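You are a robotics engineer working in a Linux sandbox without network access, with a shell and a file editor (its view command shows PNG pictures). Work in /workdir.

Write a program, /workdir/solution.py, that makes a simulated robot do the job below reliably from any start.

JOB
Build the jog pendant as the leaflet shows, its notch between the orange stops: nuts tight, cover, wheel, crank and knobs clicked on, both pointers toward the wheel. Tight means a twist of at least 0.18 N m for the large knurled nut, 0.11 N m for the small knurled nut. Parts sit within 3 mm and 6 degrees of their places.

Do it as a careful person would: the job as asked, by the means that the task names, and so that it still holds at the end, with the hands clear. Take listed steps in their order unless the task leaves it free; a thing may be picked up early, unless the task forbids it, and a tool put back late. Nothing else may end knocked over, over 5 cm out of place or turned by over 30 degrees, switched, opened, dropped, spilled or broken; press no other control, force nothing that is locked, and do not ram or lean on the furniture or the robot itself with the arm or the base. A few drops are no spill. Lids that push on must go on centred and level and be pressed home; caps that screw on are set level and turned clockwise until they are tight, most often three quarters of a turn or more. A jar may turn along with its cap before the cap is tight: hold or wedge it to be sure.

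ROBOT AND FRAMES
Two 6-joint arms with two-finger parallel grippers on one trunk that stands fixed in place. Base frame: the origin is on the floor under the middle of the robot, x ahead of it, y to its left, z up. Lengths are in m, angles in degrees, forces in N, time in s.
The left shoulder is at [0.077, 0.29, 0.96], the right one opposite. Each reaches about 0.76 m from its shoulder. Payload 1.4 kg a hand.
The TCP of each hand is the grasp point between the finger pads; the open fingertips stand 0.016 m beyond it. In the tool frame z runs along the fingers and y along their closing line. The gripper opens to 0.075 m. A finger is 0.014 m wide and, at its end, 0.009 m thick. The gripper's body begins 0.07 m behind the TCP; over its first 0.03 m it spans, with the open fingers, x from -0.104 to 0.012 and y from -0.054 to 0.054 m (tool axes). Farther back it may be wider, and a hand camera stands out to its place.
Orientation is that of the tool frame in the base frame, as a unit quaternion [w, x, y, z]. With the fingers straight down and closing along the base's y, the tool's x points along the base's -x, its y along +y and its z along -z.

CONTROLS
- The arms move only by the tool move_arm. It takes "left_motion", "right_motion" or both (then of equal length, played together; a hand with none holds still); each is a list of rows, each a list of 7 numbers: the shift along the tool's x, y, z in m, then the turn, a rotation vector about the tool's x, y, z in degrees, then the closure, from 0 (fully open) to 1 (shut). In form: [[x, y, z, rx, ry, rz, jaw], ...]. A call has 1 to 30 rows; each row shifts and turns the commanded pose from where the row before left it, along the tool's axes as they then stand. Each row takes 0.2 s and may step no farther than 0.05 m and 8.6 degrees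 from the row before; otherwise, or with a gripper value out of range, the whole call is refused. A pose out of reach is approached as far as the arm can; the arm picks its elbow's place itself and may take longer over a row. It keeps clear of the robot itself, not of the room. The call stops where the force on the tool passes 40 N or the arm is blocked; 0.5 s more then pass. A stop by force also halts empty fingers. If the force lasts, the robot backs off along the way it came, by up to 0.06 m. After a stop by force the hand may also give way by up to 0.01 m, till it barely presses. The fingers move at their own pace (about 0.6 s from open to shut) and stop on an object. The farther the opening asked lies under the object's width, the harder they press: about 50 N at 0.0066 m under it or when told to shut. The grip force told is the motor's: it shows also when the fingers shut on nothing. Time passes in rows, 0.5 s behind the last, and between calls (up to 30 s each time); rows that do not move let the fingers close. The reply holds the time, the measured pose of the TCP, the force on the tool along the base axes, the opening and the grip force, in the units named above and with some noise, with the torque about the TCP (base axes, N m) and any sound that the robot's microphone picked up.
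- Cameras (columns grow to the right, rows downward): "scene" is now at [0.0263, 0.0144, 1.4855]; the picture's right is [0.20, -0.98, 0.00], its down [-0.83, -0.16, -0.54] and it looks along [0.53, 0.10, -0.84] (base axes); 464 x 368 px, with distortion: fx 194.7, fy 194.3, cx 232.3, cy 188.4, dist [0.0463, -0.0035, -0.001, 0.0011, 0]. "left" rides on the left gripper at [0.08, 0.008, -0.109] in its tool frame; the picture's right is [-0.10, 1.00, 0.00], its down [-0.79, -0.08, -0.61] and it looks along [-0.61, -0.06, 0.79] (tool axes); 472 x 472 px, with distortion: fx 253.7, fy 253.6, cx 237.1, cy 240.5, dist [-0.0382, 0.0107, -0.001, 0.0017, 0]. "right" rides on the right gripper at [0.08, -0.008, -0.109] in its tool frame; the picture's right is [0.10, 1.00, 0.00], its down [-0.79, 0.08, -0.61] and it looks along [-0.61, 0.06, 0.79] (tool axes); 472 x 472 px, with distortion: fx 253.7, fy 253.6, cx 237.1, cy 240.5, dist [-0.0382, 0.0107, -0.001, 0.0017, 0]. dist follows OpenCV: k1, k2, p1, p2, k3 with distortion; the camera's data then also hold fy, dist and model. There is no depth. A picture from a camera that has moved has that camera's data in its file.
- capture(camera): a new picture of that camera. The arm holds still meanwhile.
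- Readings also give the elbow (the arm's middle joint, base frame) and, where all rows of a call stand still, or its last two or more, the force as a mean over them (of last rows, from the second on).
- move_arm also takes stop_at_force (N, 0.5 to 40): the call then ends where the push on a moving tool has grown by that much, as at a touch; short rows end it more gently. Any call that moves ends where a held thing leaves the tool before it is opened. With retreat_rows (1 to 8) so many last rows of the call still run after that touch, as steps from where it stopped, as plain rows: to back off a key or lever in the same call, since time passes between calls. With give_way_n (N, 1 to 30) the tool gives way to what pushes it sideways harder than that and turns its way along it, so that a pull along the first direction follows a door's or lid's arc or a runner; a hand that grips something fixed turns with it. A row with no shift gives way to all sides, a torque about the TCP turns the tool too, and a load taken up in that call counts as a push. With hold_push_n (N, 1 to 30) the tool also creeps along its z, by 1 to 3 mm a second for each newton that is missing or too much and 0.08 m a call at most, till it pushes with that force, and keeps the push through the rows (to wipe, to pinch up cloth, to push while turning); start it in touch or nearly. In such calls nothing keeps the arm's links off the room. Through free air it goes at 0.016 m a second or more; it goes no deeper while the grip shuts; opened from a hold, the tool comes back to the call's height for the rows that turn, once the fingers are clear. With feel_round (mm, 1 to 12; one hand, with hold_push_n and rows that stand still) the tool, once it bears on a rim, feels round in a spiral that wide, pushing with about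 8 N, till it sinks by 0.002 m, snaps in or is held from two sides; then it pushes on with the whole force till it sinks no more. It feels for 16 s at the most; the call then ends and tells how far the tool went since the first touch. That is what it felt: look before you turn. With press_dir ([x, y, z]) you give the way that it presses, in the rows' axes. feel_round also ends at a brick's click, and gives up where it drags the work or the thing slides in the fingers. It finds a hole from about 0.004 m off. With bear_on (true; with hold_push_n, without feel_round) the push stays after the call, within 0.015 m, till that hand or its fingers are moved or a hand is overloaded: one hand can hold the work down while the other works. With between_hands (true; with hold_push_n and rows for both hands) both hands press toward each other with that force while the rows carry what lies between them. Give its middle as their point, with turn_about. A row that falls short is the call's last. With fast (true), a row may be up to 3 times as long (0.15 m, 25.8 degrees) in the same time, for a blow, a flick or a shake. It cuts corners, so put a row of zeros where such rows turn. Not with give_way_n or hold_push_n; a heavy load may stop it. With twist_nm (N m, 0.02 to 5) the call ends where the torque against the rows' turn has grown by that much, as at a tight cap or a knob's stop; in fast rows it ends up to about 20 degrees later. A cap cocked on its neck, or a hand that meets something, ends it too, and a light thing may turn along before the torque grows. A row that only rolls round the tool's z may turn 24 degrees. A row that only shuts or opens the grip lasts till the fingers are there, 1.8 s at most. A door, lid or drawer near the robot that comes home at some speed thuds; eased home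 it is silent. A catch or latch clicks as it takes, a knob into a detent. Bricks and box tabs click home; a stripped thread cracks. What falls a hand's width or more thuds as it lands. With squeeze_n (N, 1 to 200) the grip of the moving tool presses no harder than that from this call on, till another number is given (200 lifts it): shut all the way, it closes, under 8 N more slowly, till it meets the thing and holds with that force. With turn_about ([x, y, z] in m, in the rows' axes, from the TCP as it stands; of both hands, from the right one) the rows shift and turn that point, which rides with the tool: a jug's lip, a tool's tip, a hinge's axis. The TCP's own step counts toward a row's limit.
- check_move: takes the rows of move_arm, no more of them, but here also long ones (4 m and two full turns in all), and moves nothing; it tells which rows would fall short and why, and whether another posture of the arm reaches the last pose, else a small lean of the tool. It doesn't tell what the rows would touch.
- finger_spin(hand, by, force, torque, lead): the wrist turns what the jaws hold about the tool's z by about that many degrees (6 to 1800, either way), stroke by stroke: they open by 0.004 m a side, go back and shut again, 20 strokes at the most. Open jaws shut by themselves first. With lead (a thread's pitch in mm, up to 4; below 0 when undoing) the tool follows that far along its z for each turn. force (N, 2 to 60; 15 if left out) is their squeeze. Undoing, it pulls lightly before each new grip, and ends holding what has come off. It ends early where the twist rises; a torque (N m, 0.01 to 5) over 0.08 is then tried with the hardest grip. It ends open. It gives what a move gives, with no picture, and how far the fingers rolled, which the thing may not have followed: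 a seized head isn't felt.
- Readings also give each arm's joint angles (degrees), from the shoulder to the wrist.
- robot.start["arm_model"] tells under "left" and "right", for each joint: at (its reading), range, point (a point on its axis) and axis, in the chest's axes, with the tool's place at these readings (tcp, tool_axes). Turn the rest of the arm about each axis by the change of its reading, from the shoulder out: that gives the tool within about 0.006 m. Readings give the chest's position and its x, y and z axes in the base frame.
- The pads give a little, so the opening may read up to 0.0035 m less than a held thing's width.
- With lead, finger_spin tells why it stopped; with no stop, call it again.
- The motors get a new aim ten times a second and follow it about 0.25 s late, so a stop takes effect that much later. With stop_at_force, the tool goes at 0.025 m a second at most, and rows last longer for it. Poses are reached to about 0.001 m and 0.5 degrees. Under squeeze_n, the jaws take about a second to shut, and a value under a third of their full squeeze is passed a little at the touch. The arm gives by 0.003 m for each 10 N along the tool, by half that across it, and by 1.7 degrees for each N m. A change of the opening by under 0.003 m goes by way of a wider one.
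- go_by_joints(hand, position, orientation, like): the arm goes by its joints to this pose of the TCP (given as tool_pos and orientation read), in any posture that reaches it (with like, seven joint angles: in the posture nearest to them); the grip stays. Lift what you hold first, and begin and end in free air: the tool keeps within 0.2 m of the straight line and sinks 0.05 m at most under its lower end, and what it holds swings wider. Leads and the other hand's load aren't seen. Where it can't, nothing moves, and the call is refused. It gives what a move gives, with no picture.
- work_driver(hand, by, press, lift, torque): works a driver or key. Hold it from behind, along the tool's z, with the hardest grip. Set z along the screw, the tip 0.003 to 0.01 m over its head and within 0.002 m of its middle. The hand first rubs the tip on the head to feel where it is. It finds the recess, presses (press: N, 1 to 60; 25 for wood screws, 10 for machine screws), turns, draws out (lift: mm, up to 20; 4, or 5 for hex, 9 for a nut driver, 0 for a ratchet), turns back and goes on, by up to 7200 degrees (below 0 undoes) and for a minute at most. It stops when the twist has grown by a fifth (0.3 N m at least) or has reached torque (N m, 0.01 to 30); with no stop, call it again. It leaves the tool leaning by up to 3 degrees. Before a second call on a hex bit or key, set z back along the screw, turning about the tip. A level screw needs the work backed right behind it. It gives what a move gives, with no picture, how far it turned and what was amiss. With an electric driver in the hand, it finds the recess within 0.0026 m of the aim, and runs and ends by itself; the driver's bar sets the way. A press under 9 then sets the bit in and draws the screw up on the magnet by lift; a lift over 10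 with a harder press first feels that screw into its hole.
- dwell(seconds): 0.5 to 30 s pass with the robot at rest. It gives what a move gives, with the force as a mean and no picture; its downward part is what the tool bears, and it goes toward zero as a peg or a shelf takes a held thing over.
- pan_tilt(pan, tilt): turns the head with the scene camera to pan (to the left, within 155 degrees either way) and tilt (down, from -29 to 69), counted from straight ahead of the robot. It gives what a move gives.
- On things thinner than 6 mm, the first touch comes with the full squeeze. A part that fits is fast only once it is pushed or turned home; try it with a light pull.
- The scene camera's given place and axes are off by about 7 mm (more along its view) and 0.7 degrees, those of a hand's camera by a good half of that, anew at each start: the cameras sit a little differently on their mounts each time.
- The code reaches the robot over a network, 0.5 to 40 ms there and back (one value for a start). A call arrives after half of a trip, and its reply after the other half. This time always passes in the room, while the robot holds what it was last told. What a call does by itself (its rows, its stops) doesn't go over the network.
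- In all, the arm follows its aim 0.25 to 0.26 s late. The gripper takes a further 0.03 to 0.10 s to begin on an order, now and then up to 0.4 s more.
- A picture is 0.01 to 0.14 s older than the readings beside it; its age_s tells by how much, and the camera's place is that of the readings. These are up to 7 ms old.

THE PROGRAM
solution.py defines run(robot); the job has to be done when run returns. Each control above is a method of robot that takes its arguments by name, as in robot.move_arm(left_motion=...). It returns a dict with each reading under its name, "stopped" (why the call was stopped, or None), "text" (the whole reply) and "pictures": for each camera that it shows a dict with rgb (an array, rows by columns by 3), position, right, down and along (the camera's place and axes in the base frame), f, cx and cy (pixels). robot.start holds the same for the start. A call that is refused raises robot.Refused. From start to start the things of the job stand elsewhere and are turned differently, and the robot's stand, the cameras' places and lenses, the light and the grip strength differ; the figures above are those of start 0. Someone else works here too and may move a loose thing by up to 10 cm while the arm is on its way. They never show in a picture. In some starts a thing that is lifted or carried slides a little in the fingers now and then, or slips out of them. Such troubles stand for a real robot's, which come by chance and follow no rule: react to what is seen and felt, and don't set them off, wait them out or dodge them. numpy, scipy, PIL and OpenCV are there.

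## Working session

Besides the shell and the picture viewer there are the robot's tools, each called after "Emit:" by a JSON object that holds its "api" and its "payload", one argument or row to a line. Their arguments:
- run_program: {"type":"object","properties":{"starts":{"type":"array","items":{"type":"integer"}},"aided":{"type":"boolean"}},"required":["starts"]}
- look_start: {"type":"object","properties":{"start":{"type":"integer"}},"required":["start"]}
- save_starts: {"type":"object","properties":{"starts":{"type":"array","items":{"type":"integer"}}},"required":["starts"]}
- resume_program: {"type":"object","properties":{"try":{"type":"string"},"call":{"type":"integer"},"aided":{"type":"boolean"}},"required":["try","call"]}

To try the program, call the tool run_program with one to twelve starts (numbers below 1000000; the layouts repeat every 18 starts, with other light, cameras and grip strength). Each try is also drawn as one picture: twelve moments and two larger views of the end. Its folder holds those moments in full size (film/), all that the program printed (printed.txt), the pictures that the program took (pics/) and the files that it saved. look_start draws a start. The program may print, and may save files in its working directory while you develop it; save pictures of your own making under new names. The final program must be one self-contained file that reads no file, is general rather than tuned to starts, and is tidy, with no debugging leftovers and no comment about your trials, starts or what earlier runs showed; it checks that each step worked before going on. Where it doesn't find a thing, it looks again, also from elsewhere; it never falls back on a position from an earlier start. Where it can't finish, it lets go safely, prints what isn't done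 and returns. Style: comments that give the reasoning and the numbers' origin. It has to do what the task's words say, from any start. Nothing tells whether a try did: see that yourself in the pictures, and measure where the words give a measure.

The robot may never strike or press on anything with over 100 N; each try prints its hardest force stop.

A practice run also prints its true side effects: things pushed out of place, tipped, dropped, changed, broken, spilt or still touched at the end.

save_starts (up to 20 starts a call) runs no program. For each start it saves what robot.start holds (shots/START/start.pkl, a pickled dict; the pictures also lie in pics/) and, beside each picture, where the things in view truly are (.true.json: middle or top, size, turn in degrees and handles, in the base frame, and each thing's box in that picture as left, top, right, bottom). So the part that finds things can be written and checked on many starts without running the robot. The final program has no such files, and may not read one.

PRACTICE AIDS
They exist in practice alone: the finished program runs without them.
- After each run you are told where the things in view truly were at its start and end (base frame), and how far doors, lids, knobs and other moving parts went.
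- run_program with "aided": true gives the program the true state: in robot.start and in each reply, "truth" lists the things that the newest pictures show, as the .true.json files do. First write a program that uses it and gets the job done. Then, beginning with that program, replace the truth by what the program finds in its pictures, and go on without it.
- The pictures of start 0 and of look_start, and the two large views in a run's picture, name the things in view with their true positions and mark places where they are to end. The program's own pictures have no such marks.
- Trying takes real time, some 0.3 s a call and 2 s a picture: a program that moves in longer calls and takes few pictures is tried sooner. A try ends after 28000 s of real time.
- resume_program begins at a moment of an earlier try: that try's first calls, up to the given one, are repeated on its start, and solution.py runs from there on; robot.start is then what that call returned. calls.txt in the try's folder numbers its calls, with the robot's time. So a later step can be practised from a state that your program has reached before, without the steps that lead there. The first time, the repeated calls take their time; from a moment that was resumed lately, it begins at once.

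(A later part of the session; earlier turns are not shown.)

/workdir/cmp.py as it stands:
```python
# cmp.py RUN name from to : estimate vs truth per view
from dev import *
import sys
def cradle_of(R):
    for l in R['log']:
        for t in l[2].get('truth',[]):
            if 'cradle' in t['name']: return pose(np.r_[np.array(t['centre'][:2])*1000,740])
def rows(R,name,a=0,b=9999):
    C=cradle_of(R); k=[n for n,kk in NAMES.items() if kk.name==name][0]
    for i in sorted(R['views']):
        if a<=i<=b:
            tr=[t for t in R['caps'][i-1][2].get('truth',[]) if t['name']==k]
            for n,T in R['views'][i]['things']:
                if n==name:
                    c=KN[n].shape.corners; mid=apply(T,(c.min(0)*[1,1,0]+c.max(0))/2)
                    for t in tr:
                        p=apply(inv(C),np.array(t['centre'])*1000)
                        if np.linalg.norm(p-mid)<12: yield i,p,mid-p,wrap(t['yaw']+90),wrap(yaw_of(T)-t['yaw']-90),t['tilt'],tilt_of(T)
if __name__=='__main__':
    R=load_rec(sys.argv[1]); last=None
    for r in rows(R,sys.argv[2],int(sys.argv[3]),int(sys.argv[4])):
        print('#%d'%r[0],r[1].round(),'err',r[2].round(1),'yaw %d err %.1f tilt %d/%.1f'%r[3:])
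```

```bash
cd /workdir && cat src/d_view.py && cat build.sh t_job.py t_exp.py
```

```text
# ---------------------------------------------------------------------------
# Pictures, and fitting shapes to their edges.
# ---------------------------------------------------------------------------

# Ranges of log brightness, greenness and warmth against the mat's, which takes out light and colour cast.
COLOURS = {
    "mat": ((-0.7, 0.4), (-0.035, 0.05), (-0.08, 0.08)),
    "black": ((-9, -0.65), (-0.2, -0.05), (-0.2, 0.15)),
    "slate": ((-0.95, -0.25), (-0.16, -0.07), (-0.06, 0.03)),
    "grey": ((-0.7, 0.0), (-0.16, -0.07), (-0.06, 0.03)),
    "metal": ((-0.75, 9), (-0.18, -0.07), (-0.1, 0.16)),
    "mirror": ((-2.2, 9), (-0.18, -0.07), (-0.1, 0.18)),
    "pale": ((0.05, 9), (-0.18, -0.05), (-0.4, 0.2)),
    "green": ((-9, -0.2), (0.12, 9), (-0.6, 0.1)),
    "navy": ((-9, -0.35), (-0.2, 0.05), (-9, -0.35)),
    "blue": ((-0.45, 0.4), (-0.2, 0.1), (-9, -0.45)),
    "brass": ((-1.2, 9), (-0.06, 0.2), (0.25, 1.1)),
    "orange": ((-1.2, 0.4), (-0.35, 0.05), (0.9, 9)),
    "red": ((-9, 0.2), (-9, -0.22), (0.3, 9)),
}
COLOUR_SOFTNESS = (0.2, 0.03, 0.08)


def distinctness(slope, level):
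    """Relative contrast, saturating, so that faint edges on black count and glints do not dominate."""
    contrast = np.maximum(slope - 1.2, 0) / (level + 25)     # 1.2 grey levels a pixel is grain
    return contrast / (contrast + 0.08)


def sample(image, uv):
    return cv2.remap(image, np.float32(uv), None, cv2.INTER_LINEAR, borderMode=cv2.BORDER_REPLICATE)


class View:
    """A hand camera's picture, with the best known pose of the camera and of the gripper before it."""

    def __init__(self, picture, cam, gripper):
        self.f = vec(picture["f"], picture.get("fy", picture["f"]))
        self.centre = vec(picture["cx"], picture["cy"])
        self.dist = vec(*picture.get("dist", [0] * 5))
        self.image = cv2.GaussianBlur(picture["rgb"].astype(np.float32), (0, 0), 0.6)
        self.size = vec(*self.image.shape[1::-1])
        self.cam = cam
        self.gripper = gripper      # (shape, pose in the camera's frame), the two fingers first
        self.colours = {}
        self.anchored = False       # whether cam comes from the cradle in this very picture

    @property
    def slack(self):
        """Pixels by which it may disagree with another: the arm's readings are only good to a millimetre or two."""
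        return 0.3 if self.anchored else 2.0

    @property
    def eye(self):
        return self.cam[:3, 3]

    def pixels(self, points):
        p = (points - self.eye) @ self.cam[:3, :3]
        depth = np.maximum(p[..., 2], 1.0)
        x, y = p[..., 0] / depth, p[..., 1] / depth
        r2 = np.minimum(x * x + y * y, 4.0)
        k1, k2, p1, p2, k3 = self.dist
        gain = 1 + r2 * (k1 + r2 * (k2 + r2 * k3))
        return self.centre + self.f * np.stack([x * gain + 2 * p1 * x * y + p2 * (r2 + 2 * x * x),
                                                y * gain + 2 * p2 * x * y + p1 * (r2 + 2 * y * y)], -1)

    def rays(self, uv):
        flat = cv2.undistortPoints(np.float64((uv - self.centre) / self.f)[:, None], np.eye(3), self.dist)[:, 0]
        return np.c_[flat, np.ones(len(flat))] @ self.cam[:3, :3].T

    def clear(self):
        """1 where the gripper leaves the view free."""
        clear = np.ones(self.image.shape[:2], np.uint8)
        for shape, T in self.gripper:
            for corners in shape.hulls:
                outline = cv2.convexHull(self.pixels(apply(self.cam @ T, corners)).astype(np.int32))
                cv2.fillConvexPoly(clear, outline, 0)
        return cv2.erode(clear, np.ones((7, 7)))

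    def tone(self):
        """Each pixel's log brightness, greenness and warmth, less the mat's."""
        r, g, b = np.moveaxis(np.log(self.image + 4), -1, 0)
        tone = np.stack([np.log(self.image.mean(axis=-1) + 1), g - (r + b) / 2, r - b], -1)
        # The fingers are a known grey, which tells roughly how the mat must look; then the mat tells it itself.
        backs = [apply(self.cam @ T, [(5.8, side * (0.5 - z / 6), z) for z in range(-45, -10, 3)])
                 for side, (_, T) in zip((-1, 1), self.gripper)]
        mat = np.median(sample(tone, self.pixels(np.array(backs))).reshape(-1, 3), axis=0) + (1.1, 0.08, -0.04)
        pixels = tone[::3, ::3][self.clear[::3, ::3] > 0]
        for window in ((0.7, 0.045, 0.09), (0.5, 0.03, 0.04)):
            near = (np.abs(pixels - mat) < window).all(axis=1)
            if near.sum() > 300:
                mat = np.median(pixels[near], axis=0)
        return np.float16(tone - mat)

    def colour(self, name):
        """How well each pixel fits the named colour (0 to 255)."""
        if name not in self.colours:
            low, high = np.float32(COLOURS[name]).T
            if self.eye[2] < 185:       # this close, the hand shades what lies between the fingers
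                low[0] -= 0.8
            outside = np.maximum(np.maximum(low - self.tone, self.tone - high), 0) / np.float32(COLOUR_SOFTNESS)
            self.colours[name] = np.uint8(255 * np.clip(1 - outside, 0, 1).prod(axis=-1))
        return self.colours[name]

    def edge_maps(self):
        """For each of eight directions, how distinct an edge runs within about a pixel (0 to 255)."""
        gx, gy = (cv2.Sobel(self.image, cv2.CV_32F, *d) / 8 for d in ((1, 0), (0, 1)))
        xx, xy, yy = (gx * gx).sum(2), (gx * gy).sum(2), (gy * gy).sum(2)
        strength = distinctness(np.sqrt(xx + yy), self.image.mean(axis=2))
        maps = []
        for angle in np.arange(8) * np.pi / 8:
            c, s = float(np.cos(angle)), float(np.sin(angle))
            aligned = (c * c * xx + 2 * c * s * xy + s * s * yy) / (xx + yy + 1e-6)
            maps.append(cv2.blur(strength * np.square(np.square(aligned)), (3, 3)))
        return np.uint8(255 * np.array(maps))

    def sees(self, points, bodies=(), own=(), gripper=True):
        """Which points are in the picture and hidden by neither gripper, bodies nor their own shapes."""
        uv = self.pixels(points)
        seen = ((uv > 3) & (uv < self.size - 4)).all(axis=1)
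        if not seen.any():
            return seen
        # The gripper is grown a little, since an edge next to its outline is blurred into that.
        screens = [(s, T, -0.08) for s, T in own] + [(s, T, -0.25) for s, T in bodies]
        if gripper and not sample(self.clear, uv[None, seen]).all():
            screens += [(s, self.cam @ T, 0.8) for s, T in self.gripper]
        for shape, T, grow in screens:
            seen[seen] = ~shape.hides((points[seen] - T[:3, 3]) @ T[:3, :3], (self.eye - T[:3, 3]) @ T[:3, :3], grow)
        return seen

    def edges(self, own, bodies=(), gripper=True):
        """The visible edge points of the (shape, pose) pairs in own, their pixels and normals."""
        points, tangents = [], []
        for shape, T in own:
            p, t = shape.edges_from((self.eye - T[:3, 3]) @ T[:3, :3])
            points.append(apply(T, p))
            tangents.append(t @ T[:3, :3].T)
        points, tangents = np.vstack(points), np.vstack(tangents)
        side_on = np.abs((tangents * unit(points - self.eye)).sum(axis=1)) < 0.98
        keep = side_on & self.sees(points, bodies, own, gripper)
        points, tangents = points[keep], tangents[keep]
        uv = self.pixels(points)
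        along = unit(self.pixels(points + 0.1 * tangents) - uv + 1e-12)
        return points, uv, along[:, ::-1] * (-1, 1)

    def steps(self, uv, normals, reach):
        """Where the picture has a step along each normal, and how distinct it is (0 to 1)."""
        offsets = np.arange(-reach - 1, reach + 1.01, 0.5)
        across = uv[:, None] + offsets[None, :, None] * normals[:, None]
        left, middle, right = (sample(self.image, across + k * (normals[:, ::-1] * (1, -1))[:, None])
                               for k in (-1.2, 0, 1.2))
        profile = (left + middle + right) / 3
        slope = np.linalg.norm(profile[:, 2:] - profile[:, :-2], axis=2)
        a, b, c = slope[:, :-2], slope[:, 1:-1], slope[:, 2:]
        peak = (b >= a) & (b > c)
        at = offsets[2:-2] + 0.25 * peak * (a - c) / np.minimum(a - 2 * b + c, -1e-6)
        askew = np.linalg.norm(right - left, axis=2)[:, 2:-2] / 2.4 / (b + 1e-6)     # the step runs another way
        return at, peak * distinctness(b, profile[:, 2:-2].mean(axis=2)) / (1 + (askew / 0.5) ** 4)


def spread(*sd, axes=None):
    """The information matrix of a pose with these standard deviations along and about the axes."""
    R = np.kron(np.eye(2), np.eye(3) if axes is None else axes[:3, :3])
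    return R @ np.diag(1 / np.square(sd)) @ R.T


class Fit:
    """A fitted pose T, the share of its edges that were found, and the pictures' information on it."""

    def __init__(self, T, support=0.0, count=0, information=np.zeros((6, 6))):
        self.T, self.support, self.count, self.information = T, support, count, information
        self.quality = 0.0      # the support, less what the colours and other things say against it
        self.slip = 0.0         # how far the pictures had to be shifted to agree

    @property
    def plausible(self):
        """Good enough for a thing that is expected there; seen at a glancing angle, its colours may not show."""
        return self.quality > 0.26 or self.support > 0.45


def fit_edges(views, members, T, prior, bodies=(), reach=4.0, mean=None, gripper=True):
    """Move the rigid group of (shape, pose in the group) from T until its edges lie on the pictures'.

    Each edge point is drawn to the steps near it, within a range that shrinks from reach to a pixel.
    The prior (an information matrix) ties the pose to mean, which is T unless given. The pose is that
    in the first view; the others may shift by their slack.
    """
    mean, slips = T if mean is None else mean, np.zeros((len(views), 2))
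    if len(members) == 1 and members[0][0].round:
        prior = prior + 1e4 * np.outer(*[np.r_[0, 0, 0, T[:3, 2]]] * 2)
    slacks = np.array([max(view.slack, views[0].slack) for view in views])
    for search in [reach / 2 ** k for k in range(4) if reach / 2 ** k > 3] + [3.0]:
        tracks = []
        for k, view in enumerate(views):
            points, uv, normals = view.edges([(s, T @ M) for s, M in members], bodies, gripper)
            if len(points) >= 6:
                pull = np.column_stack([((view.pixels(points + 0.01 * e) - uv) * normals).sum(1) / 0.01
                                        for e in (X, Y, Z)])
                tracks.append((k, apply(inv(T), points), uv + slips[k], normals, pull,
                               *view.steps(uv + slips[k], normals, search)))
        if not tracks:
            return Fit(T)
        for sigma in np.geomspace(search / 2, max(0.7, search / 4), 5):
            H, g, found, slip_steps = np.zeros((6, 6)), np.zeros(6), [], []
            for k, local, uv, normals, pull, at, strength in tracks:
                points = apply(T, local)
                off = at - ((views[k].pixels(points) + slips[k] - uv) * normals).sum(1)[:, None]
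                share = strength * np.exp(-0.5 * (off / sigma) ** 2)
                total = share.sum(1)
                found.append(total / (total + 0.25))
                # Neighbouring points err together, so each counts for 2 px rather than its own 0.4.
                J = np.c_[pull, np.radians(cross(points - T[:3, 3], pull)), normals]
                A, b = (J.T * found[-1]) @ J, J.T @ (found[-1] * (share * off).sum(1) / (total + 1e-9))
                stiffness = 1 / slacks[k] ** 2 if k else 1e6
                give = np.linalg.inv(A[6:, 6:] + stiffness * np.eye(2))
                slip_steps.append((k, give @ (b[6:] - stiffness * slips[k]), give @ A[6:, :6]))
                H += A[:6, :6] - A[:6, 6:] @ slip_steps[-1][2]
                g += b[:6] - A[:6, 6:] @ slip_steps[-1][1]
            step = np.linalg.solve(H + prior, g - prior @ gap(T, mean))
            T = nudged(T, step)
            for k, own, coupled in slip_steps:
                slips[k] += own - coupled @ step
    found = np.concatenate(found)
    fit = Fit(T, found.sum() / (len(found) + 4), len(found), H)
    fit.slip = np.square(slips / np.maximum(slacks, 2)[:, None]).sum()
    return fit
#!/bin/bash
cd /workdir; (cat src/[a-y]*_*.py src/z_dev.py; cat "$@") > solution.py; python3 -m py_compile solution.py
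_run=run
def run(robot): dev_run(robot,_run)
_run=run
_tighten=Job.tighten
def _yaw(job,x,name):
    T=job.link.state.get('truth',[]); tr(job)
    return [t['yaw'] for t in T if name in t['name'] and hasattr(tr,'c') and abs(t['centre'][0]*1000-tr.c[0]-x)<4 and abs(t['centre'][1]*1000-tr.c[1])<4]
def tighten(self,seat):
    _tighten(self,seat)
    if seat.name=='far nut' or hasattr(seat,'probed'): return
    seat.probed=True
    nut,foot=self.seated[seat.name],self.place_of(seat)[:3,3]-Z*self.THREAD
    arm,middle=self.wrench(foot); w=2*nut.kind.radius
    def measure():
        self.look(arm); return gap(self.nut_grip(foot,middle-10),arm.tool())
    arm.jaws(w+8,squeeze_n=200); self.travel(arm,shifted(self.nut_grip(foot,middle-10),Z*25)); self.descend(arm,measure,25,15); arm.creep(-Z*15)
    for T in (0.08,0.11,0.14,0.18,0.22,0.26):
        arm.trace([self.nut_grip(foot,middle-20),self.nut_grip(foot,middle-10)]); m=measure(); y0=_yaw(self,foot[0],'nut')
        arm.jaws(0,squeeze_n=35)
        st=arm.trace([self.nut_grip(foot,y) for y in middle-10+np.linspace(0.7,20,29)],twist_nm=T); y=yaw_of(arm.aimed()@pose(yaw=180))-middle+10; tz=arm.twist()
        arm.jaws(w+8,squeeze_n=200); self.look(arm); y1=_yaw(self,foot[0],'nut')
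        dbg('UNDO',seat.name,T,'hand',y,'tz',tz,'nut',y0,y1,st and st[:50])
        if not st: break
    arm.creep(Z*22); _tighten(self,seat)
Job.tighten=tighten
def run(robot): dev_run(robot,_run)
```

```bash
cd /workdir && cat src/df_find.py && cat src/b_shape.py
```

```text
# ---------------------------------------------------------------------------
# Finding things by colour and outline.
# ---------------------------------------------------------------------------

def slide(layers, which, uv, shifts):
    """The mean (0 to 1) of layers[which] at the pixels uv, for each of the pixel shifts."""
    at = np.round(uv[:, None] + shifts).astype(int)
    return layers[which[:, None], at[..., 1].clip(0, layers.shape[1] - 1),
                  at[..., 0].clip(0, layers.shape[2] - 1)].mean(axis=0) / 255


def colour_scores(view, own, bodies=(), shifts=np.zeros((1, 2))):
    """How well the paints of the (shape, pose) pairs agree with the picture: each group has to."""
    groups = [(colour, apply(T, spots)) for shape, T in own for colour, spots in shape.paints]
    if not groups:
        return np.ones(len(shifts))
    spots, logs = np.vstack([spots for _, spots in groups]), []
    uv, seen = view.pixels(spots), view.sees(spots, bodies, own)
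    group = np.repeat(np.arange(len(groups)), [len(spots) for _, spots in groups])
    for k in np.unique(group[seen]):
        mine = uv[seen & (group == k)]
        logs.append(np.log(0.1 + 0.9 * slide(view.colour(groups[k][0])[None], np.zeros(len(mine), int), mine, shifts)))
    return np.exp(np.mean(logs, axis=0)) if logs else np.full(len(shifts), 0.6)


def best_matches(views, members, poses, reach, bodies=(), gripper=True, axes=np.eye(3)):
    """The poses, each slid along the first two axes by up to reach mm to where it matches best; best first."""
    pixel = np.linalg.norm(poses[0][:3, 3] - views[0].eye) / views[0].f[0]
    count = int(np.clip(reach / pixel / 1.3, 2, 20))
    moves = np.mgrid[-count:count + 1, -count:count + 1].reshape(2, -1).T * reach / count @ axes[:3, :2].T
    matches = []
    for T in poses:
        own, total = [(s, T @ M) for s, M in members], np.zeros(len(moves))
        for view in views:
            points, uv, normals = view.edges(own, bodies, gripper)
            if len(uv) >= 10:
                every, middle = len(uv) // 130 + 1, points.mean(axis=0)
                directions = np.round(np.arctan2(normals[:, 1], normals[:, 0]) / (np.pi / 8)).astype(int) % 8
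                shifts = view.pixels(middle + moves) - view.pixels(middle)
                scores = slide(view.edge_maps, directions[::every], uv[::every], shifts)
                scores = scores * np.sqrt(colour_scores(view, own, bodies, shifts)) * len(uv) / (len(uv) + 4)
                if view is not views[0]:
                    scores = cv2.dilate(scores.reshape(2 * count + 1, -1), np.ones((3, 3))).ravel()
                total += scores
        matches.append((total.max(), shifted(T, moves[total.argmax()])))
    return [T for _, T in sorted(matches, key=lambda m: -m[0])]


def sunk(points, bodies):
    """How deep the points lie in the mat or in the bodies."""
    return -min([points[:, 2].min()] + [shape.distance(apply(inv(T), points)).min() for shape, T in bodies])


def locate(views, shape, poses, prior, reach, bodies=(), tries=3, mean=None, search=4.0, riders=(), skin=None):
    """The best fit of a shape, and the riders fixed to it, near one of the poses; with its quality (0 to about 0.7)."""
    best, members = Fit(poses[0]), [(shape, pose()), *riders]
    for T in best_matches(views, members, poses, reach, bodies)[:tries]:
        fit = fit_edges(views, members, T, prior, bodies, search, mean)
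        if fit.count:
            own = [(s, fit.T @ M) for s, M in members]
            colours = np.mean([colour_scores(view, own, bodies)[0] for view in views])
            fit.quality = fit.support * np.sqrt(colours) - 0.01 * fit.slip
            if skin is not None:
                fit.quality -= 0.03 * max(0.0, sunk(apply(fit.T, skin), bodies) - 2.5)
        if fit.quality > best.quality:
            best = fit
    return best


def find_cradle(view):
    """The cradle's fit, found by its four orange stops, whose spread in the picture tells the distance."""
    orange, best = (view.colour("orange") * view.clear > 180).astype(np.uint8), Fit(pose())
    count, clusters = cv2.connectedComponents(cv2.dilate(orange, np.ones((35, 35))))
    for k in range(1, count):
        uv = np.argwhere((clusters == k) & (orange > 0))[:, ::-1]
        if len(uv) < 60:
            continue
        rays = view.rays(uv)
        rays /= np.maximum(-rays[:, 2:], 0.1)
        spreads, axes = np.linalg.eigh(np.cov(rays[:, :2].T))
        yaw = np.degrees(np.arctan2(axes[1, 0], axes[0, 0]))
        # The stops' middle lies 71 mm from the cradle's and 20 mm up; they spread by 30 mm across.
        poses = [pose(view.eye + rays.mean(axis=0) * 30 * scale / np.sqrt(spreads[1]), yaw=yaw + flip + turn)
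                 @ pose((71, 0, -20))
                 for flip in (0, 180) for turn in (-6, -3, 0, 3, 6) for scale in (0.9, 0.95, 1, 1.05, 1.1)]
        fit = locate([view], CRADLE.shape, poses, spread(20, 20, 20, 5, 5, 5), 12, tries=5, search=10)
        best = max(best, fit, key=lambda fit: fit.quality)
    return best


class Plan:
    """The colours of several views, laid out as seen from above on level planes."""

    CELL = 2.5

    def __init__(self, views, low, high):
        self.views, self.layers = views, {}
        self.grid = np.stack(np.meshgrid(*[np.arange(a, b, self.CELL) for a, b in zip(low, high)], indexing="ij"), -1)
        self.region = np.ones(self.grid.shape[:2], bool)      # where proposals are made

    def mat_region(self):
        """The cells of the mat, with the things on it filled in: a rectangle, less what hides its far side."""
        def disc(radius):
            return cv2.getStructuringElement(cv2.MORPH_ELLIPSE, (2 * int(radius / self.CELL) + 1,) * 2)
        mat = cv2.morphologyEx(np.uint8(self.layer("mat", 0) > 0.6), cv2.MORPH_OPEN, disc(5))
        patches = cv2.connectedComponents(mat, connectivity=4)[1]
        mat = np.uint8(patches == 1 + np.bincount(patches.ravel(), minlength=2)[1:].argmax())
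        mat = cv2.morphologyEx(np.pad(mat, 30), cv2.MORPH_CLOSE, disc(60))[30:-30, 30:-30] > 0
        rows, columns = mat.sum(axis=1), mat.sum(axis=0)
        mat &= (rows > 0.3 * rows.max())[:, None] & (columns > 0.3 * columns.max())
        return np.maximum.accumulate(mat[::-1])[::-1] & np.maximum.accumulate(mat.any(axis=1))[:, None]

    def layer(self, colour, z):
        z = 3 * round(z / 3)
        if (colour, z) not in self.layers:
            points = np.dstack([self.grid, np.full(self.grid.shape[:2], z)])
            totals, weights = {name: 2e-4 for name in (["mat"] if colour == "mat" else COLOURS)}, 1e-3
            for view in self.views:
                uv, ray = np.float32(view.pixels(points)), points - view.eye
                weight = cv2.remap(view.clear, uv, None, cv2.INTER_NEAREST) * (ray @ view.cam[:3, 2] > 20)
                # Near views from straight above count most: less is hidden in them.
                weight = np.float32(weight * (ray[..., 2] / np.square(ray).sum(axis=2) * 300) ** 4)
                weights = weights + weight
                for name in totals:
                    totals[name] = totals[name] + weight / 255 * cv2.remap(view.colour(name), uv, None, cv2.INTER_LINEAR)
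            self.layers.update({(name, z): total / weights for name, total in totals.items()})
        return self.layers[colour, z]

    def mean_over(self, colour, spots):
        """For each cell, the mean match of the colour at the spots, counted from that cell."""
        total = np.zeros(self.grid.shape[:2], np.float32)
        for x, y, z in spots:
            move = np.float32([[1, 0, -round(y / self.CELL)], [0, 1, -round(x / self.CELL)]])
            total += cv2.warpAffine(self.layer(colour, z), move, total.shape[::-1], flags=cv2.INTER_NEAREST)
        return total / len(spots)

    def proposals(self, kind, stance, count):
        """Up to count poses where the colours suggest such a thing in that stance."""
        best, which, poses = np.zeros(self.grid.shape[:2]), np.zeros(self.grid.shape[:2], int), []
        for yaw in np.arange(0, max(kind.turn, 1) if tilt_of(stance) < 1 else 360, 7.5 if kind.radius > 50 else 22.5):
            T = pose(yaw=yaw) @ stance
            groups = [self.mean_over(colour, apply(T, spots)) for colour, spots in kind.shape.paints]
            colour, spots = kind.shape.paints[0]
            halo = halo_of(apply(T, kind.shape.corners), apply(T, spots)[:, 2].mean())
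            score = np.prod(np.array(groups) + 0.05, axis=0) ** (1 / len(groups))
            score *= 1 - 0.8 * self.mean_over(colour, halo)
            which[score > best] = len(poses)
            best = np.maximum(best, score)
            poses.append(T)
        found, best = [], best * self.region
        top = best.max()
        while len(found) < count and best.max() > max(0.25, 0.5 * top):
            cell = np.unravel_index(best.argmax(), best.shape)
            found.append(shifted(poses[which[cell]], np.r_[self.grid[cell], 0]))
            best[np.linalg.norm(self.grid - self.grid[cell], axis=2) < min(kind.radius, 25) + 3] = 0
        return found


def halo_of(corners, z, count=20):
    """Points at height z that run 5 mm outside the outline of the corners as seen from above."""
    outline = corners[ConvexHull(corners[:, :2]).vertices, :2]
    outline = np.vstack([outline, outline[:1]])
    run = np.r_[0, np.cumsum(np.linalg.norm(np.diff(outline, axis=0), axis=1))]
    at = (np.arange(count) + 0.5) / count * run[-1]
    here, ahead = (np.column_stack([np.interp(at + d, run, c) for c in outline.T]) for d in (0, 0.1))
    return np.c_[here + 5 * unit(ahead - here)[:, ::-1] * (1, -1), np.full(count, z)]


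class Thing:
    """A thing on the bench: its pose, and how well the pictures showed it."""

    def __init__(self, kind, T, quality=0.0):
        self.kind, self.T, self.quality = kind, T, quality
        self.fixed = False      # part of the assembly

    @property
    def body(self):
        return self.kind.shape, self.T

    @property
    def middle(self):
        return apply(self.T, self.kind.middle)

    @property
    def corners(self):
        return apply(self.T, self.kind.shape.corners)

    def clashes(self, other):
        """Whether the two would have to be inside each other."""
        for a, b in ((self, other), (other, self)):
            points = np.vstack([a.middle] + [apply(a.T, spots) for _, spots in a.kind.shape.paints])
            planes = b.kind.envelope
            depth = -(apply(inv(b.T), points) @ planes[:, :3].T + planes[:, 3]).max(axis=1)
            if depth[0] > 0.5 or (depth > -1).mean() > 0.4:
                return True
        return False


FLAT = spread(5, 5, 1.2, 0.4, 0.4, 6)       # a thing that stands on the mat
PROPPED = spread(5, 5, 5, 8, 8, 6)          # a thing that lies on another


def on_mat(kind, T):
    return shifted(T, -Z * apply(T, kind.shape.corners)[:, 2].min())


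def turned(kind, T, axis_angle):
    """T turned about the thing's middle."""
    middle = apply(T, kind.middle)
    return pose(middle, rot(axis_angle)) @ shifted(T, -middle)


def examine(views, kind, guess, bodies=(), reach=12.0):
    """The Thing of this kind that the views show near the guess: on the mat, or else propped up."""
    def best_of(poses, prior, tries=3):
        return locate(views, kind.shape, poses, prior, reach, bodies, tries, skin=kind.skin if kind.may_lean else None)

    if kind.turn == 0 and tilt_of(guess) < 45:
        yaws = [0]
    elif kind.radius > 50:
        yaws = [flip + d for flip in range(0, kind.turn, 180) for d in (-4, 0, 4)]
    else:
        yaws = np.arange(0, kind.turn or 360, 15)
    poses, propped = [turned(kind, guess, Z * yaw) for yaw in yaws], []
    fit = best_of([on_mat(kind, T) for T in poses], FLAT)
    if tilt_of(guess) > 3 or guess[2, 3] > 3.5:
        propped.append(best_of([guess] if kind.may_lean else poses, PROPPED))
    best = max([fit] + propped, key=lambda fit: fit.quality)
    if kind.may_lean and best.quality > 0.15:
        base = best.T if best.quality > 0.3 else guess
        level = pose(base[:3, 3] * (1, 1, 0), yaw=yaw_of(base))
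        propped.append(best_of([shifted(level, Z * z) for z in (8, 13, 17)], PROPPED))
        propped.append(best_of([on_mat(kind, turned(kind, level, rot(Z * way) @ X * tilt))
                                for tilt in (10, 20, 30) for way in range(0, 360, 45 if tilt < 15 else 30)], PROPPED, 5))
    best = max([fit] + propped, key=lambda other: other.quality - 0.015 * (other is not fit))
    # What seems to lie a little inside its support is nearer to the camera than it looks.
    nearer = unit(views[0].eye - best.T[:3, 3]) * np.clip(sunk(apply(best.T, kind.skin), bodies), 0, 3) * (best is not fit)
    return Thing(kind, shifted(best.T, nearer), best.quality)


def mat_round(views, thing, bodies):
    """The share of the thing's outline beside which the mat shows."""
    halo, shows = halo_of(thing.corners, 0), []
    for view in views:
        seen = view.sees(halo, bodies, [thing.body])
        shows += list(sample(view.colour("mat"), view.pixels(halo)[None])[0, seen] / 255)
    return (np.sum(shows) + 1) / (len(shows) + 2)


def best_views(views, kind, T, bodies, count, least=0.45):
    """The views that show most of the thing, and at least that share of it: near ones, from different sides."""
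    spots = apply(T, np.vstack([spots for _, spots in kind.shape.paints] + [kind.shape.points[::7]]))
    rays = np.array([view.eye - T[:3, 3] for view in views])
    shares, distances = np.array([view.sees(spots, bodies).mean() for view in views]), np.linalg.norm(rays, axis=1)
    worth = shares ** 3 / distances * (shares >= least) * (distances < 400)
    worth[worth < worth.max() / 3], chosen = 0, []
    while len(chosen) < count and worth.any():
        chosen.append(worth.argmax())
        worth *= np.minimum(1, np.linalg.norm(unit(rays) - unit(rays[chosen[-1]]), axis=1) / 0.4)
    return [views[k] for k in chosen]


def identify(plan, wanted, known, floors=(0,)):
    """The things of the wanted kinds (a kind is listed once for each) that the plan's views show at these heights."""
    found, wanted, candidates, bodies = [], list(wanted), [], [thing.body for thing in known]

    def judge(kind, T):
        views = best_views(plan.views, kind, T, bodies, 2)
        thing = examine(views, kind, T, bodies) if views else Thing(kind, T)
        if 0.2 < thing.quality < 0.43 and len(views) > 1:       # far from the cradle, two views may disagree
            alone = examine(views[:1], kind, T, bodies)
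            alone.quality -= 0.07
            thing = max(thing, alone, key=lambda thing: thing.quality)
        # A real thing has some mat round it, unlike its drawing on the leaflet or a patch of a larger thing.
        thing.quality *= min(1.0, 0.6 + mat_round(views, thing, bodies))
        return thing

    for kind, floor in itertools.product(dict.fromkeys(wanted), floors):
        for stance in kind.stances:
            for T in plan.proposals(kind, shifted(stance, Z * floor), wanted.count(kind) + 3):
                if not any(map(Thing(kind, T).clashes, known)):
                    candidates.append(judge(kind, T))
    for thing in sorted(candidates, key=lambda thing: -thing.quality):
        if thing.quality > 0.36 and thing.kind in wanted and not any(map(thing.clashes, known + found)):
            wanted.remove(thing.kind)
            found.append(thing)
    return found


def pointer_turn(view, T):
    """The turn that lays a blurred white triangle best on the knob's pointer, whose edges are too short to fit."""
    rim = view.pixels(apply(T, [rot(Z * angle) @ (7.2, 0, 15.8) for angle in range(0, 360, 15)]))
    top = cv2.fillConvexPoly(np.zeros(view.image.shape[:2], np.uint8), np.int32(rim.round()), 1) > 0
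    uv, (red, _, blue) = np.argwhere(top)[:, ::-1], view.image[top].T
    whiteness = red / (blue + 1)

    def misfit(move):
        corners = view.pixels(apply(T @ pose((*move[:2], 0), yaw=move[2]), POINTER))
        inward = unit(np.roll(corners, -1, axis=0) - corners)[:, ::-1] * (-1, 1)
        inside = ndtr(((uv[:, None] - corners) * inward).sum(axis=2) / 1.1)      # the lens blurs by 1.1 px
        triangle = np.maximum(inside[:, 0] + inside[:, 1] - 1, 0) * inside[:, 2]
        terms = np.c_[triangle, np.ones(len(uv)), uv - uv.mean(axis=0)]
        weights = np.linalg.lstsq(terms, whiteness, rcond=None)[0]
        return terms @ (np.maximum(weights[0], 0), *weights[1:]) - whiteness

    start = min((vec(0, 0, yaw) for yaw in range(-180, 180, 15)), key=lambda move: misfit(move).var())
    fit = least_squares(misfit, start, x_scale=(1, 1, 10), max_nfev=20)
    return fit.x[2] if fit.fun.var() < 0.35 * whiteness.var() else None


def eyelet_turn(view, T):
    """The turn that lays the wheel's eyelet best on the brass in the picture."""
    turns, (_, spots) = np.arange(-25, 25.1, 0.5), WHEEL.shape.paints[-1]
    uv = view.pixels(np.array([apply(T @ pose(yaw=turn), spots) for turn in turns]))
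    brass = np.float32(view.tone[..., 2])
    warmth = sample(brass, uv).mean(axis=1)
    weights = np.maximum(0, warmth - (0.7 * warmth.max() + 0.3 * warmth.min()))
    return weights @ turns / weights.sum() if warmth.max() > 0.25 else None


def trued(views, thing, bodies):
    """The pose of a wheel or knob turned to agree with its mark, which the fit of its whole outline hardly heeds."""
    if thing.kind not in (WHEEL, KNOB):
        return thing.T
    mark, turn_of = (POINTER, pointer_turn) if thing.kind is KNOB else (WHEEL.shape.paints[-1][1], eyelet_turn)
    turns = []
    for view in views:
        fit = fit_edges([view], [(thing.kind.shape, pose())], thing.T, spread(2, 2, 2, 0.5, 0.5, 0.5), bodies)
        steep = angle_between(view.eye - thing.middle, thing.T[:3, 2]) < 52
        if fit.support > 0.35 and steep and view.sees(apply(fit.T, mark), bodies).all():
            turns.append(turn_of(view, fit.T))
    turns = [turn for turn in turns if turn is not None]
    dbg("trued", thing.kind.name, vec(*turns), quiet=True)
    return thing.T @ pose(yaw=np.mean(turns) if turns else 0)

# ---------------------------------------------------------------------------
# Shapes: the edges a camera can see of a thing, and the solids that hide them.
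# ---------------------------------------------------------------------------

class Shape:
    STEP = 2.0   # spacing of the points along an edge, 3 to 4 px at the fingertips

    def __init__(self):
        self.points, self.tangents = np.zeros((0, 3)), np.zeros((0, 3))
        self.rounds = []                 # cones, whose outline depends on the view
        self.planes, self.firsts = np.zeros((0, 4)), []
        self.hulls, self.corners = [], np.zeros((0, 3))
        self.paints = []
        self.round = False               # whether it looks the same at any turn about z

    def _add(self, points, tangents):
        self.points = np.vstack([self.points, points])
        self.tangents = np.vstack([self.tangents, tangents])

    def line(self, a, b):
        a, b = vec(*a), vec(*b)
        n = max(1, int(np.linalg.norm(b - a) / self.STEP - 0.37))
        along = np.linspace(0, 1, n + 2)[1:-1, None]
        self._add(a + along * (b - a), np.tile(unit(b - a), (n, 1)))

    def loop(self, corners):
        for a, b in zip(corners, list(corners[1:]) + [corners[0]]):
            self.line(a, b)

    def rect(self, x0, x1, y0, y1, z):
        self.loop([(x0, y0, z), (x1, y0, z), (x1, y1, z), (x0, y1, z)])

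    @staticmethod
    def _around(axis, n):
        u = unit(cross(axis, Y))
        angles = np.linspace(0, 2 * np.pi, n, endpoint=False)[:, None]
        return np.cos(angles) * u + np.sin(angles) * cross(axis, u)

    def circle(self, centre, radius, axis=Z):
        out = self._around(axis, max(12, int(2 * np.pi * radius / self.STEP)))
        self._add(centre + radius * out, cross(axis, out))

    def solid(self, corners):
        """A convex body that hides what lies behind it."""
        corners = np.asarray(corners, float)
        planes = ConvexHull(corners).equations
        planes = planes[np.unique(planes.round(5), axis=0, return_index=True)[1]]
        self.firsts.append(len(self.planes))
        self.planes = np.vstack([self.planes, planes])
        self.hulls.append(corners)
        self.corners = np.vstack([self.corners, corners])
        self.low, self.high = self.corners.min(axis=0), self.corners.max(axis=0)

    def prism(self, near, far):
        self.solid(list(near) + list(far))
        self.loop(near)
        self.loop(far)
        for a, b in zip(near, far):
            self.line(a, b)

    def box(self, x0, x1, y0, y1, z0, z1, edges=True):
        low, high = ([(x0, y0, z), (x1, y0, z), (x1, y1, z), (x0, y1, z)] for z in (z0, z1))
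        if edges:
            self.prism(low, high)
        else:
            self.solid(low + high)

    def cone(self, start, length, r0, r1=None, axis=Z, rims=(True, True)):
        start, r1 = vec(*start), r0 if r1 is None else r1
        ends = ((start, r0), (start + length * axis, r1))
        self.solid(np.vstack([c + r * self._around(axis, 16) for c, r in ends]))
        self.rounds.append((start, length, r0, r1, axis))
        for (centre, radius), wanted in zip(ends, rims):
            if wanted:
                self.circle(centre, radius, axis)

    def tube(self, start, length, inner, outer):
        start = vec(*start)
        self.rounds.append((start, length, outer, outer, Z))
        for z, radius in itertools.product((0, length), (inner, outer)):
            self.circle(start + Z * z, radius)
        for angle in range(0, 360, 60):     # a little is left out, so that no edge hides itself
            self.solid([start + rot(Z * (angle + a)) @ (r, 0, z) for z in (0, length)
                        for a, r in [(-1, 1.17 * inner), (61, 1.17 * inner)] + [(a, outer) for a in (-1, 20, 40, 61)]])

    def paint(self, colour, xs, ys, zs):
        """A group of spots on the surface (all combinations) that should show this colour."""
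        self.paints.append((colour, grid(xs, ys, zs)))

    def paint_round(self, colour, *circles, centre=(0, 0), count=12):
        """A group of spots on level circles, each given as (radius, height)."""
        self.paints.append((colour, np.vstack([vec(*centre, z) + r * self._around(Z, count) for r, z in circles])))

    def edges_from(self, eye):
        """Edge points and their directions, with the cones' outlines as seen from eye."""
        points, tangents = [self.points], [self.tangents]
        for start, length, r0, r1, axis in self.rounds:
            height = (eye - start) @ axis
            out = eye - start - height * axis
            cos = (r0 + (r1 - r0) * height / length) / (np.linalg.norm(out) + 1e-9)
            if abs(cos) < 0.95:
                n = max(2, int(length / self.STEP * 1.4))
                along = np.linspace(0, 1, n + 2)[1:-1, None]
                out = unit(out)
                beside = np.sqrt(1 - cos ** 2) * cross(axis, out)
                for e in (cos * out + beside, cos * out - beside):
                    a, b = start + r0 * e, start + length * axis + r1 * e
                    points.append(a + along * (b - a))
                    tangents.append(np.tile(unit(b - a), (n, 1)))
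        return np.vstack(points), np.vstack(tangents)

    def hides(self, points, eye, grow=-0.08):
        """Which points are hidden from eye (all in this shape's frame) by its solids."""
        if not self.firsts or not len(points):
            return np.zeros(len(points), bool)
        if (np.minimum(points.min(axis=0), eye) > self.high + 1).any() or \
                (np.maximum(points.max(axis=0), eye) < self.low - 1).any():
            return np.zeros(len(points), bool)
        at_point = points @ self.planes[:, :3].T + self.planes[:, 3] - grow
        slope = self.planes[:, :3] @ eye + self.planes[:, 3] - grow - at_point
        crossing = -at_point / np.where(np.abs(slope) < 1e-9, 1e-9, slope)
        enter = np.maximum.reduceat(np.where(slope <= -1e-9, crossing, 0), self.firsts, axis=1)
        leave = np.minimum.reduceat(np.where(slope > -1e-9, crossing, 1), self.firsts, axis=1)
        return (np.maximum(enter, 0) < np.minimum(leave, 1)).any(axis=1)


    def distance(self, points):
        """Roughly how far the points (in this shape's frame) lie outside its solids; negative inside."""
        heights = points @ self.planes[:, :3].T + self.planes[:, 3]
        return np.maximum.reduceat(heights, self.firsts, axis=1).min(axis=1)
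```

```bash
cd /workdir && cat q17.py && (python3 q17.py '028_start[024]' > /tmp/a.txt & python3 q17.py '028_start[91]*' > /tmp/b.txt; wait; cat /tmp/a.txt /tmp/b.txt | cut -c1-200)
```

```text
# offline replay of check_hold vs truth: q17.py pattern
from cmp import *
import re,types,time
class A: pass
tot=[]; t0=time.time(); cnt=0
for d in sorted(glob.glob('/workdir/runs/'+sys.argv[1])):
    run=d.split('/')[-1]; R=load_rec(run); C=cradle_of(R); L=open(d+'/log.txt').read().split('\n'); seqs=[]
    for k,l in enumerate(L):
        if re.search(r's grip ',l): seqs.append([int(l.split()[0])])
        m=re.search(r's hold .* #(\d+)',l)
        if m: seqs[-1].append((int(m.group(1)),any('look l' in x or 'look r' in x for x in L[k-2:k]) and 'off=[0.0 ' not in L[k-2] and 'off=[-0.0 ' not in L[k-2]))
    for call,*seq in seqs:
        if len(seq)<3: continue
        arm=A(); arm.grips=lambda:True; arm.opening=lambda:0; rows=[]
        side='left' if 'left_motion' in R['log'][call][1] else 'right'; prev=[r for n,k,r in R['log'][call-2:call] if n=='move_arm']
        delta=(np.array(R['log'][call][2][side+'_tool_pos'])-prev[-1][side+'_tool_pos'])*1000 if prev else np.zeros(3)
        for n,(i,anch) in enumerate(seq[:14]):
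            v=getview(R,i); arm.mount=inv(v.gripper[2][1]); tool=v.cam@inv(arm.mount); tip=apply(tool,Z*10)
            j=min([j for j in range(len(v.named)) if KN[v.named[j][0]].grips],key=lambda j:np.linalg.norm(apply(v.named[j][1],KN[v.named[j][0]].middle)-tip)) if n==0 else \
              min([j for j in range(len(v.named)) if v.named[j][0]==kind.name],key=lambda j:np.linalg.norm(v.named[j][1][:3,3]-tip))
            if n==0: kind=KN[v.named[j][0]]; arm.hold=inv(tool)@v.named[j][1]
            arm.held=Thing(kind,tool@arm.hold); job=A(); job.bodies=lambda *a:v.things[:j]+v.things[j+1:]
            s=Job.check_hold(job,arm,v,*((delta,True) if n==0 else (2*Z,True) if n==1 else ())); cnt+=1
            tr=[apply(inv(C),np.array(t['centre'])*1000) for t in R['caps'][i-1][2].get('truth',[]) if NAMES.get(t['name']) is kind]
            c=kind.shape.corners; mid=(c.min(0)*[1,1,0]+c.max(0))/2
            if tr and anch and n>=2 and n+1<len(seq):
                p=min(tr,key=lambda p:np.linalg.norm(p-tip)); V2=R['views'][seq[n+1][0]]; tool2=V2['cam']@V2['gripper'][2]
                old=min([apply(tool@inv(tool2)@T,mid) for nn,T in V2['things'] if nn==kind.name],key=lambda e:np.linalg.norm(e-p))
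                rows.append((np.linalg.norm(old-p),np.linalg.norm(apply(arm.held.T,mid)-p),s))
            elif n==0: s0=s
        if rows:
            rows=np.array(rows); tot.append((*rows[:,:2].mean(0),)); 
            if rows[:,:2].max()>2.3 or rows[:,2].min()<0.42 or s0<0.45: print(run[4:],kind.name,'#',seq[0][0],'old %.1f/%.1f new %.1f/%.1f'%(rows[:,0].mean(),rows[:,0].max(),rows[:,1].mean(),rows[:,1].max()),'support %.2f'%s0,rows[:,2].min().round(2),rows[:,2].mean().round(2),flush=True)
tot=np.array(tot); print(len(tot),tot.mean(0),np.median(tot,0),(time.time()-t0)/cnt)
start0 encoder # 159 old 2.5/2.9 new 0.5/0.8 support 0.60 0.59 0.62
start2 rotary switch # 107 old 5.6/6.0 new 2.2/2.8 support 0.56 0.44 0.46
start2 rotary switch # 136 old 1.0/1.5 new 0.8/1.2 support 0.50 0.42 0.49
start2 cable gland # 187 old 1.2/1.6 new 1.0/1.4 support 0.41 0.38 0.4
start2 front cover # 419 old 1.0/3.4 new 1.0/3.3 support 0.63 0.64 0.65
start2 front cover # 514 old 5.2/11.9 new 5.2/11.9 support 0.65 0.67 0.68
start2 front cover # 611 old 2.0/5.8 new 2.0/5.8 support 0.61 0.66 0.68
start2 front cover # 727 old 1.3/4.1 new 1.4/4.1 support 0.63 0.62 0.65
start2 front cover # 962 old 1.1/2.5 new 1.1/2.5 support 0.63 0.6 0.63
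start4 circuit board # 76 old 1.7/2.6 new 1.6/2.6 support 0.65 0.67 0.68
start4 rotary switch # 99 old 3.0/3.3 new 1.4/1.8 support 0.56 0.54 0.56
start4 cable gland # 175 old 0.9/1.2 new 0.8/1.0 support 0.62 0.32 0.38
start4 scale ring # 236 old 1.7/2.1 new 3.2/3.6 support 0.53 0.55 0.6
start4 small nut # 347 old 0.6/0.9 new 2.1/2.4 support 0.45 0.58 0.6
31 [1.43 1.26] [1.01 0.99] 0.3612000635225479
start10 rotary switch # 136 old 0.7/0.8 new 0.9/1.1 support 0.50 0.4 0.45
start10 encoder # 183 old 1.7/1.8 new 1.9/2.4 support 0.56 0.49 0.55
start10 cable gland # 202 old 1.5/2.6 new 0.7/1.2 support 0.33 0.37 0.42
start10 cable gland # 253 old 0.6/0.9 new 0.9/1.2 support 0.39 0.36 0.38
start10 cable gland # 272 old 1.0/1.5 new 1.2/1.7 support 0.44 0.41 0.43
start10 scale ring # 331 old 1.3/2.5 new 2.9/4.2 support 0.49 0.47 0.49
start10 small nut # 413 old 2.9/3.8 new 1.6/3.3 support 0.40 0.09 0.4
start10 small nut # 452 old 1.4/1.8 new 1.5/1.9 support 0.43 0.39 0.42
start10 small nut # 537 old 0.7/1.1 new 0.7/0.9 support 0.44 0.39 0.43
start10 small nut # 620 old 0.6/1.0 new 0.6/1.0 support 0.45 0.41 0.45
start10 small nut # 792 old 1.0/1.4 new 1.1/2.4 support 0.50 0.48 0.52
start10 small nut # 810 old 2.5/2.9 new 1.3/1.7 support 0.49 0.37 0.39
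start11 cable gland # 209 old 0.7/0.9 new 0.7/1.0 support 0.45 0.42 0.44
start11 front cover # 238 old 1.6/3.1 new 1.5/3.1 support 0.63 0.62 0.64
start11 knob # 489 old 3.0/3.3 new 2.3/2.6 support 0.62 0.62 0.63
start11 knob # 521 old 2.5/2.9 new 3.0/3.4 support 0.66 0.61 0.62
start11 crank # 546 old 3.0/3.8 new 3.8/4.3 support 0.53 0.42 0.49
start9 cable gland # 164 old 0.9/3.1 new 1.3/1.7 support 0.47 0.45 0.48
start9 front cover # 200 old 1.4/2.6 new 1.4/2.6 support 0.65 0.59 0.66
start9 scale ring # 225 old 1.0/1.6 new 1.8/2.5 support 0.53 0.58 0.6
start9 small nut # 252 old 6.3/6.7 new 0.7/1.1 support 0.57 0.59 0.61
42 [1.35 1.18] [1.02 0.9 ] 0.2535479378265009
```

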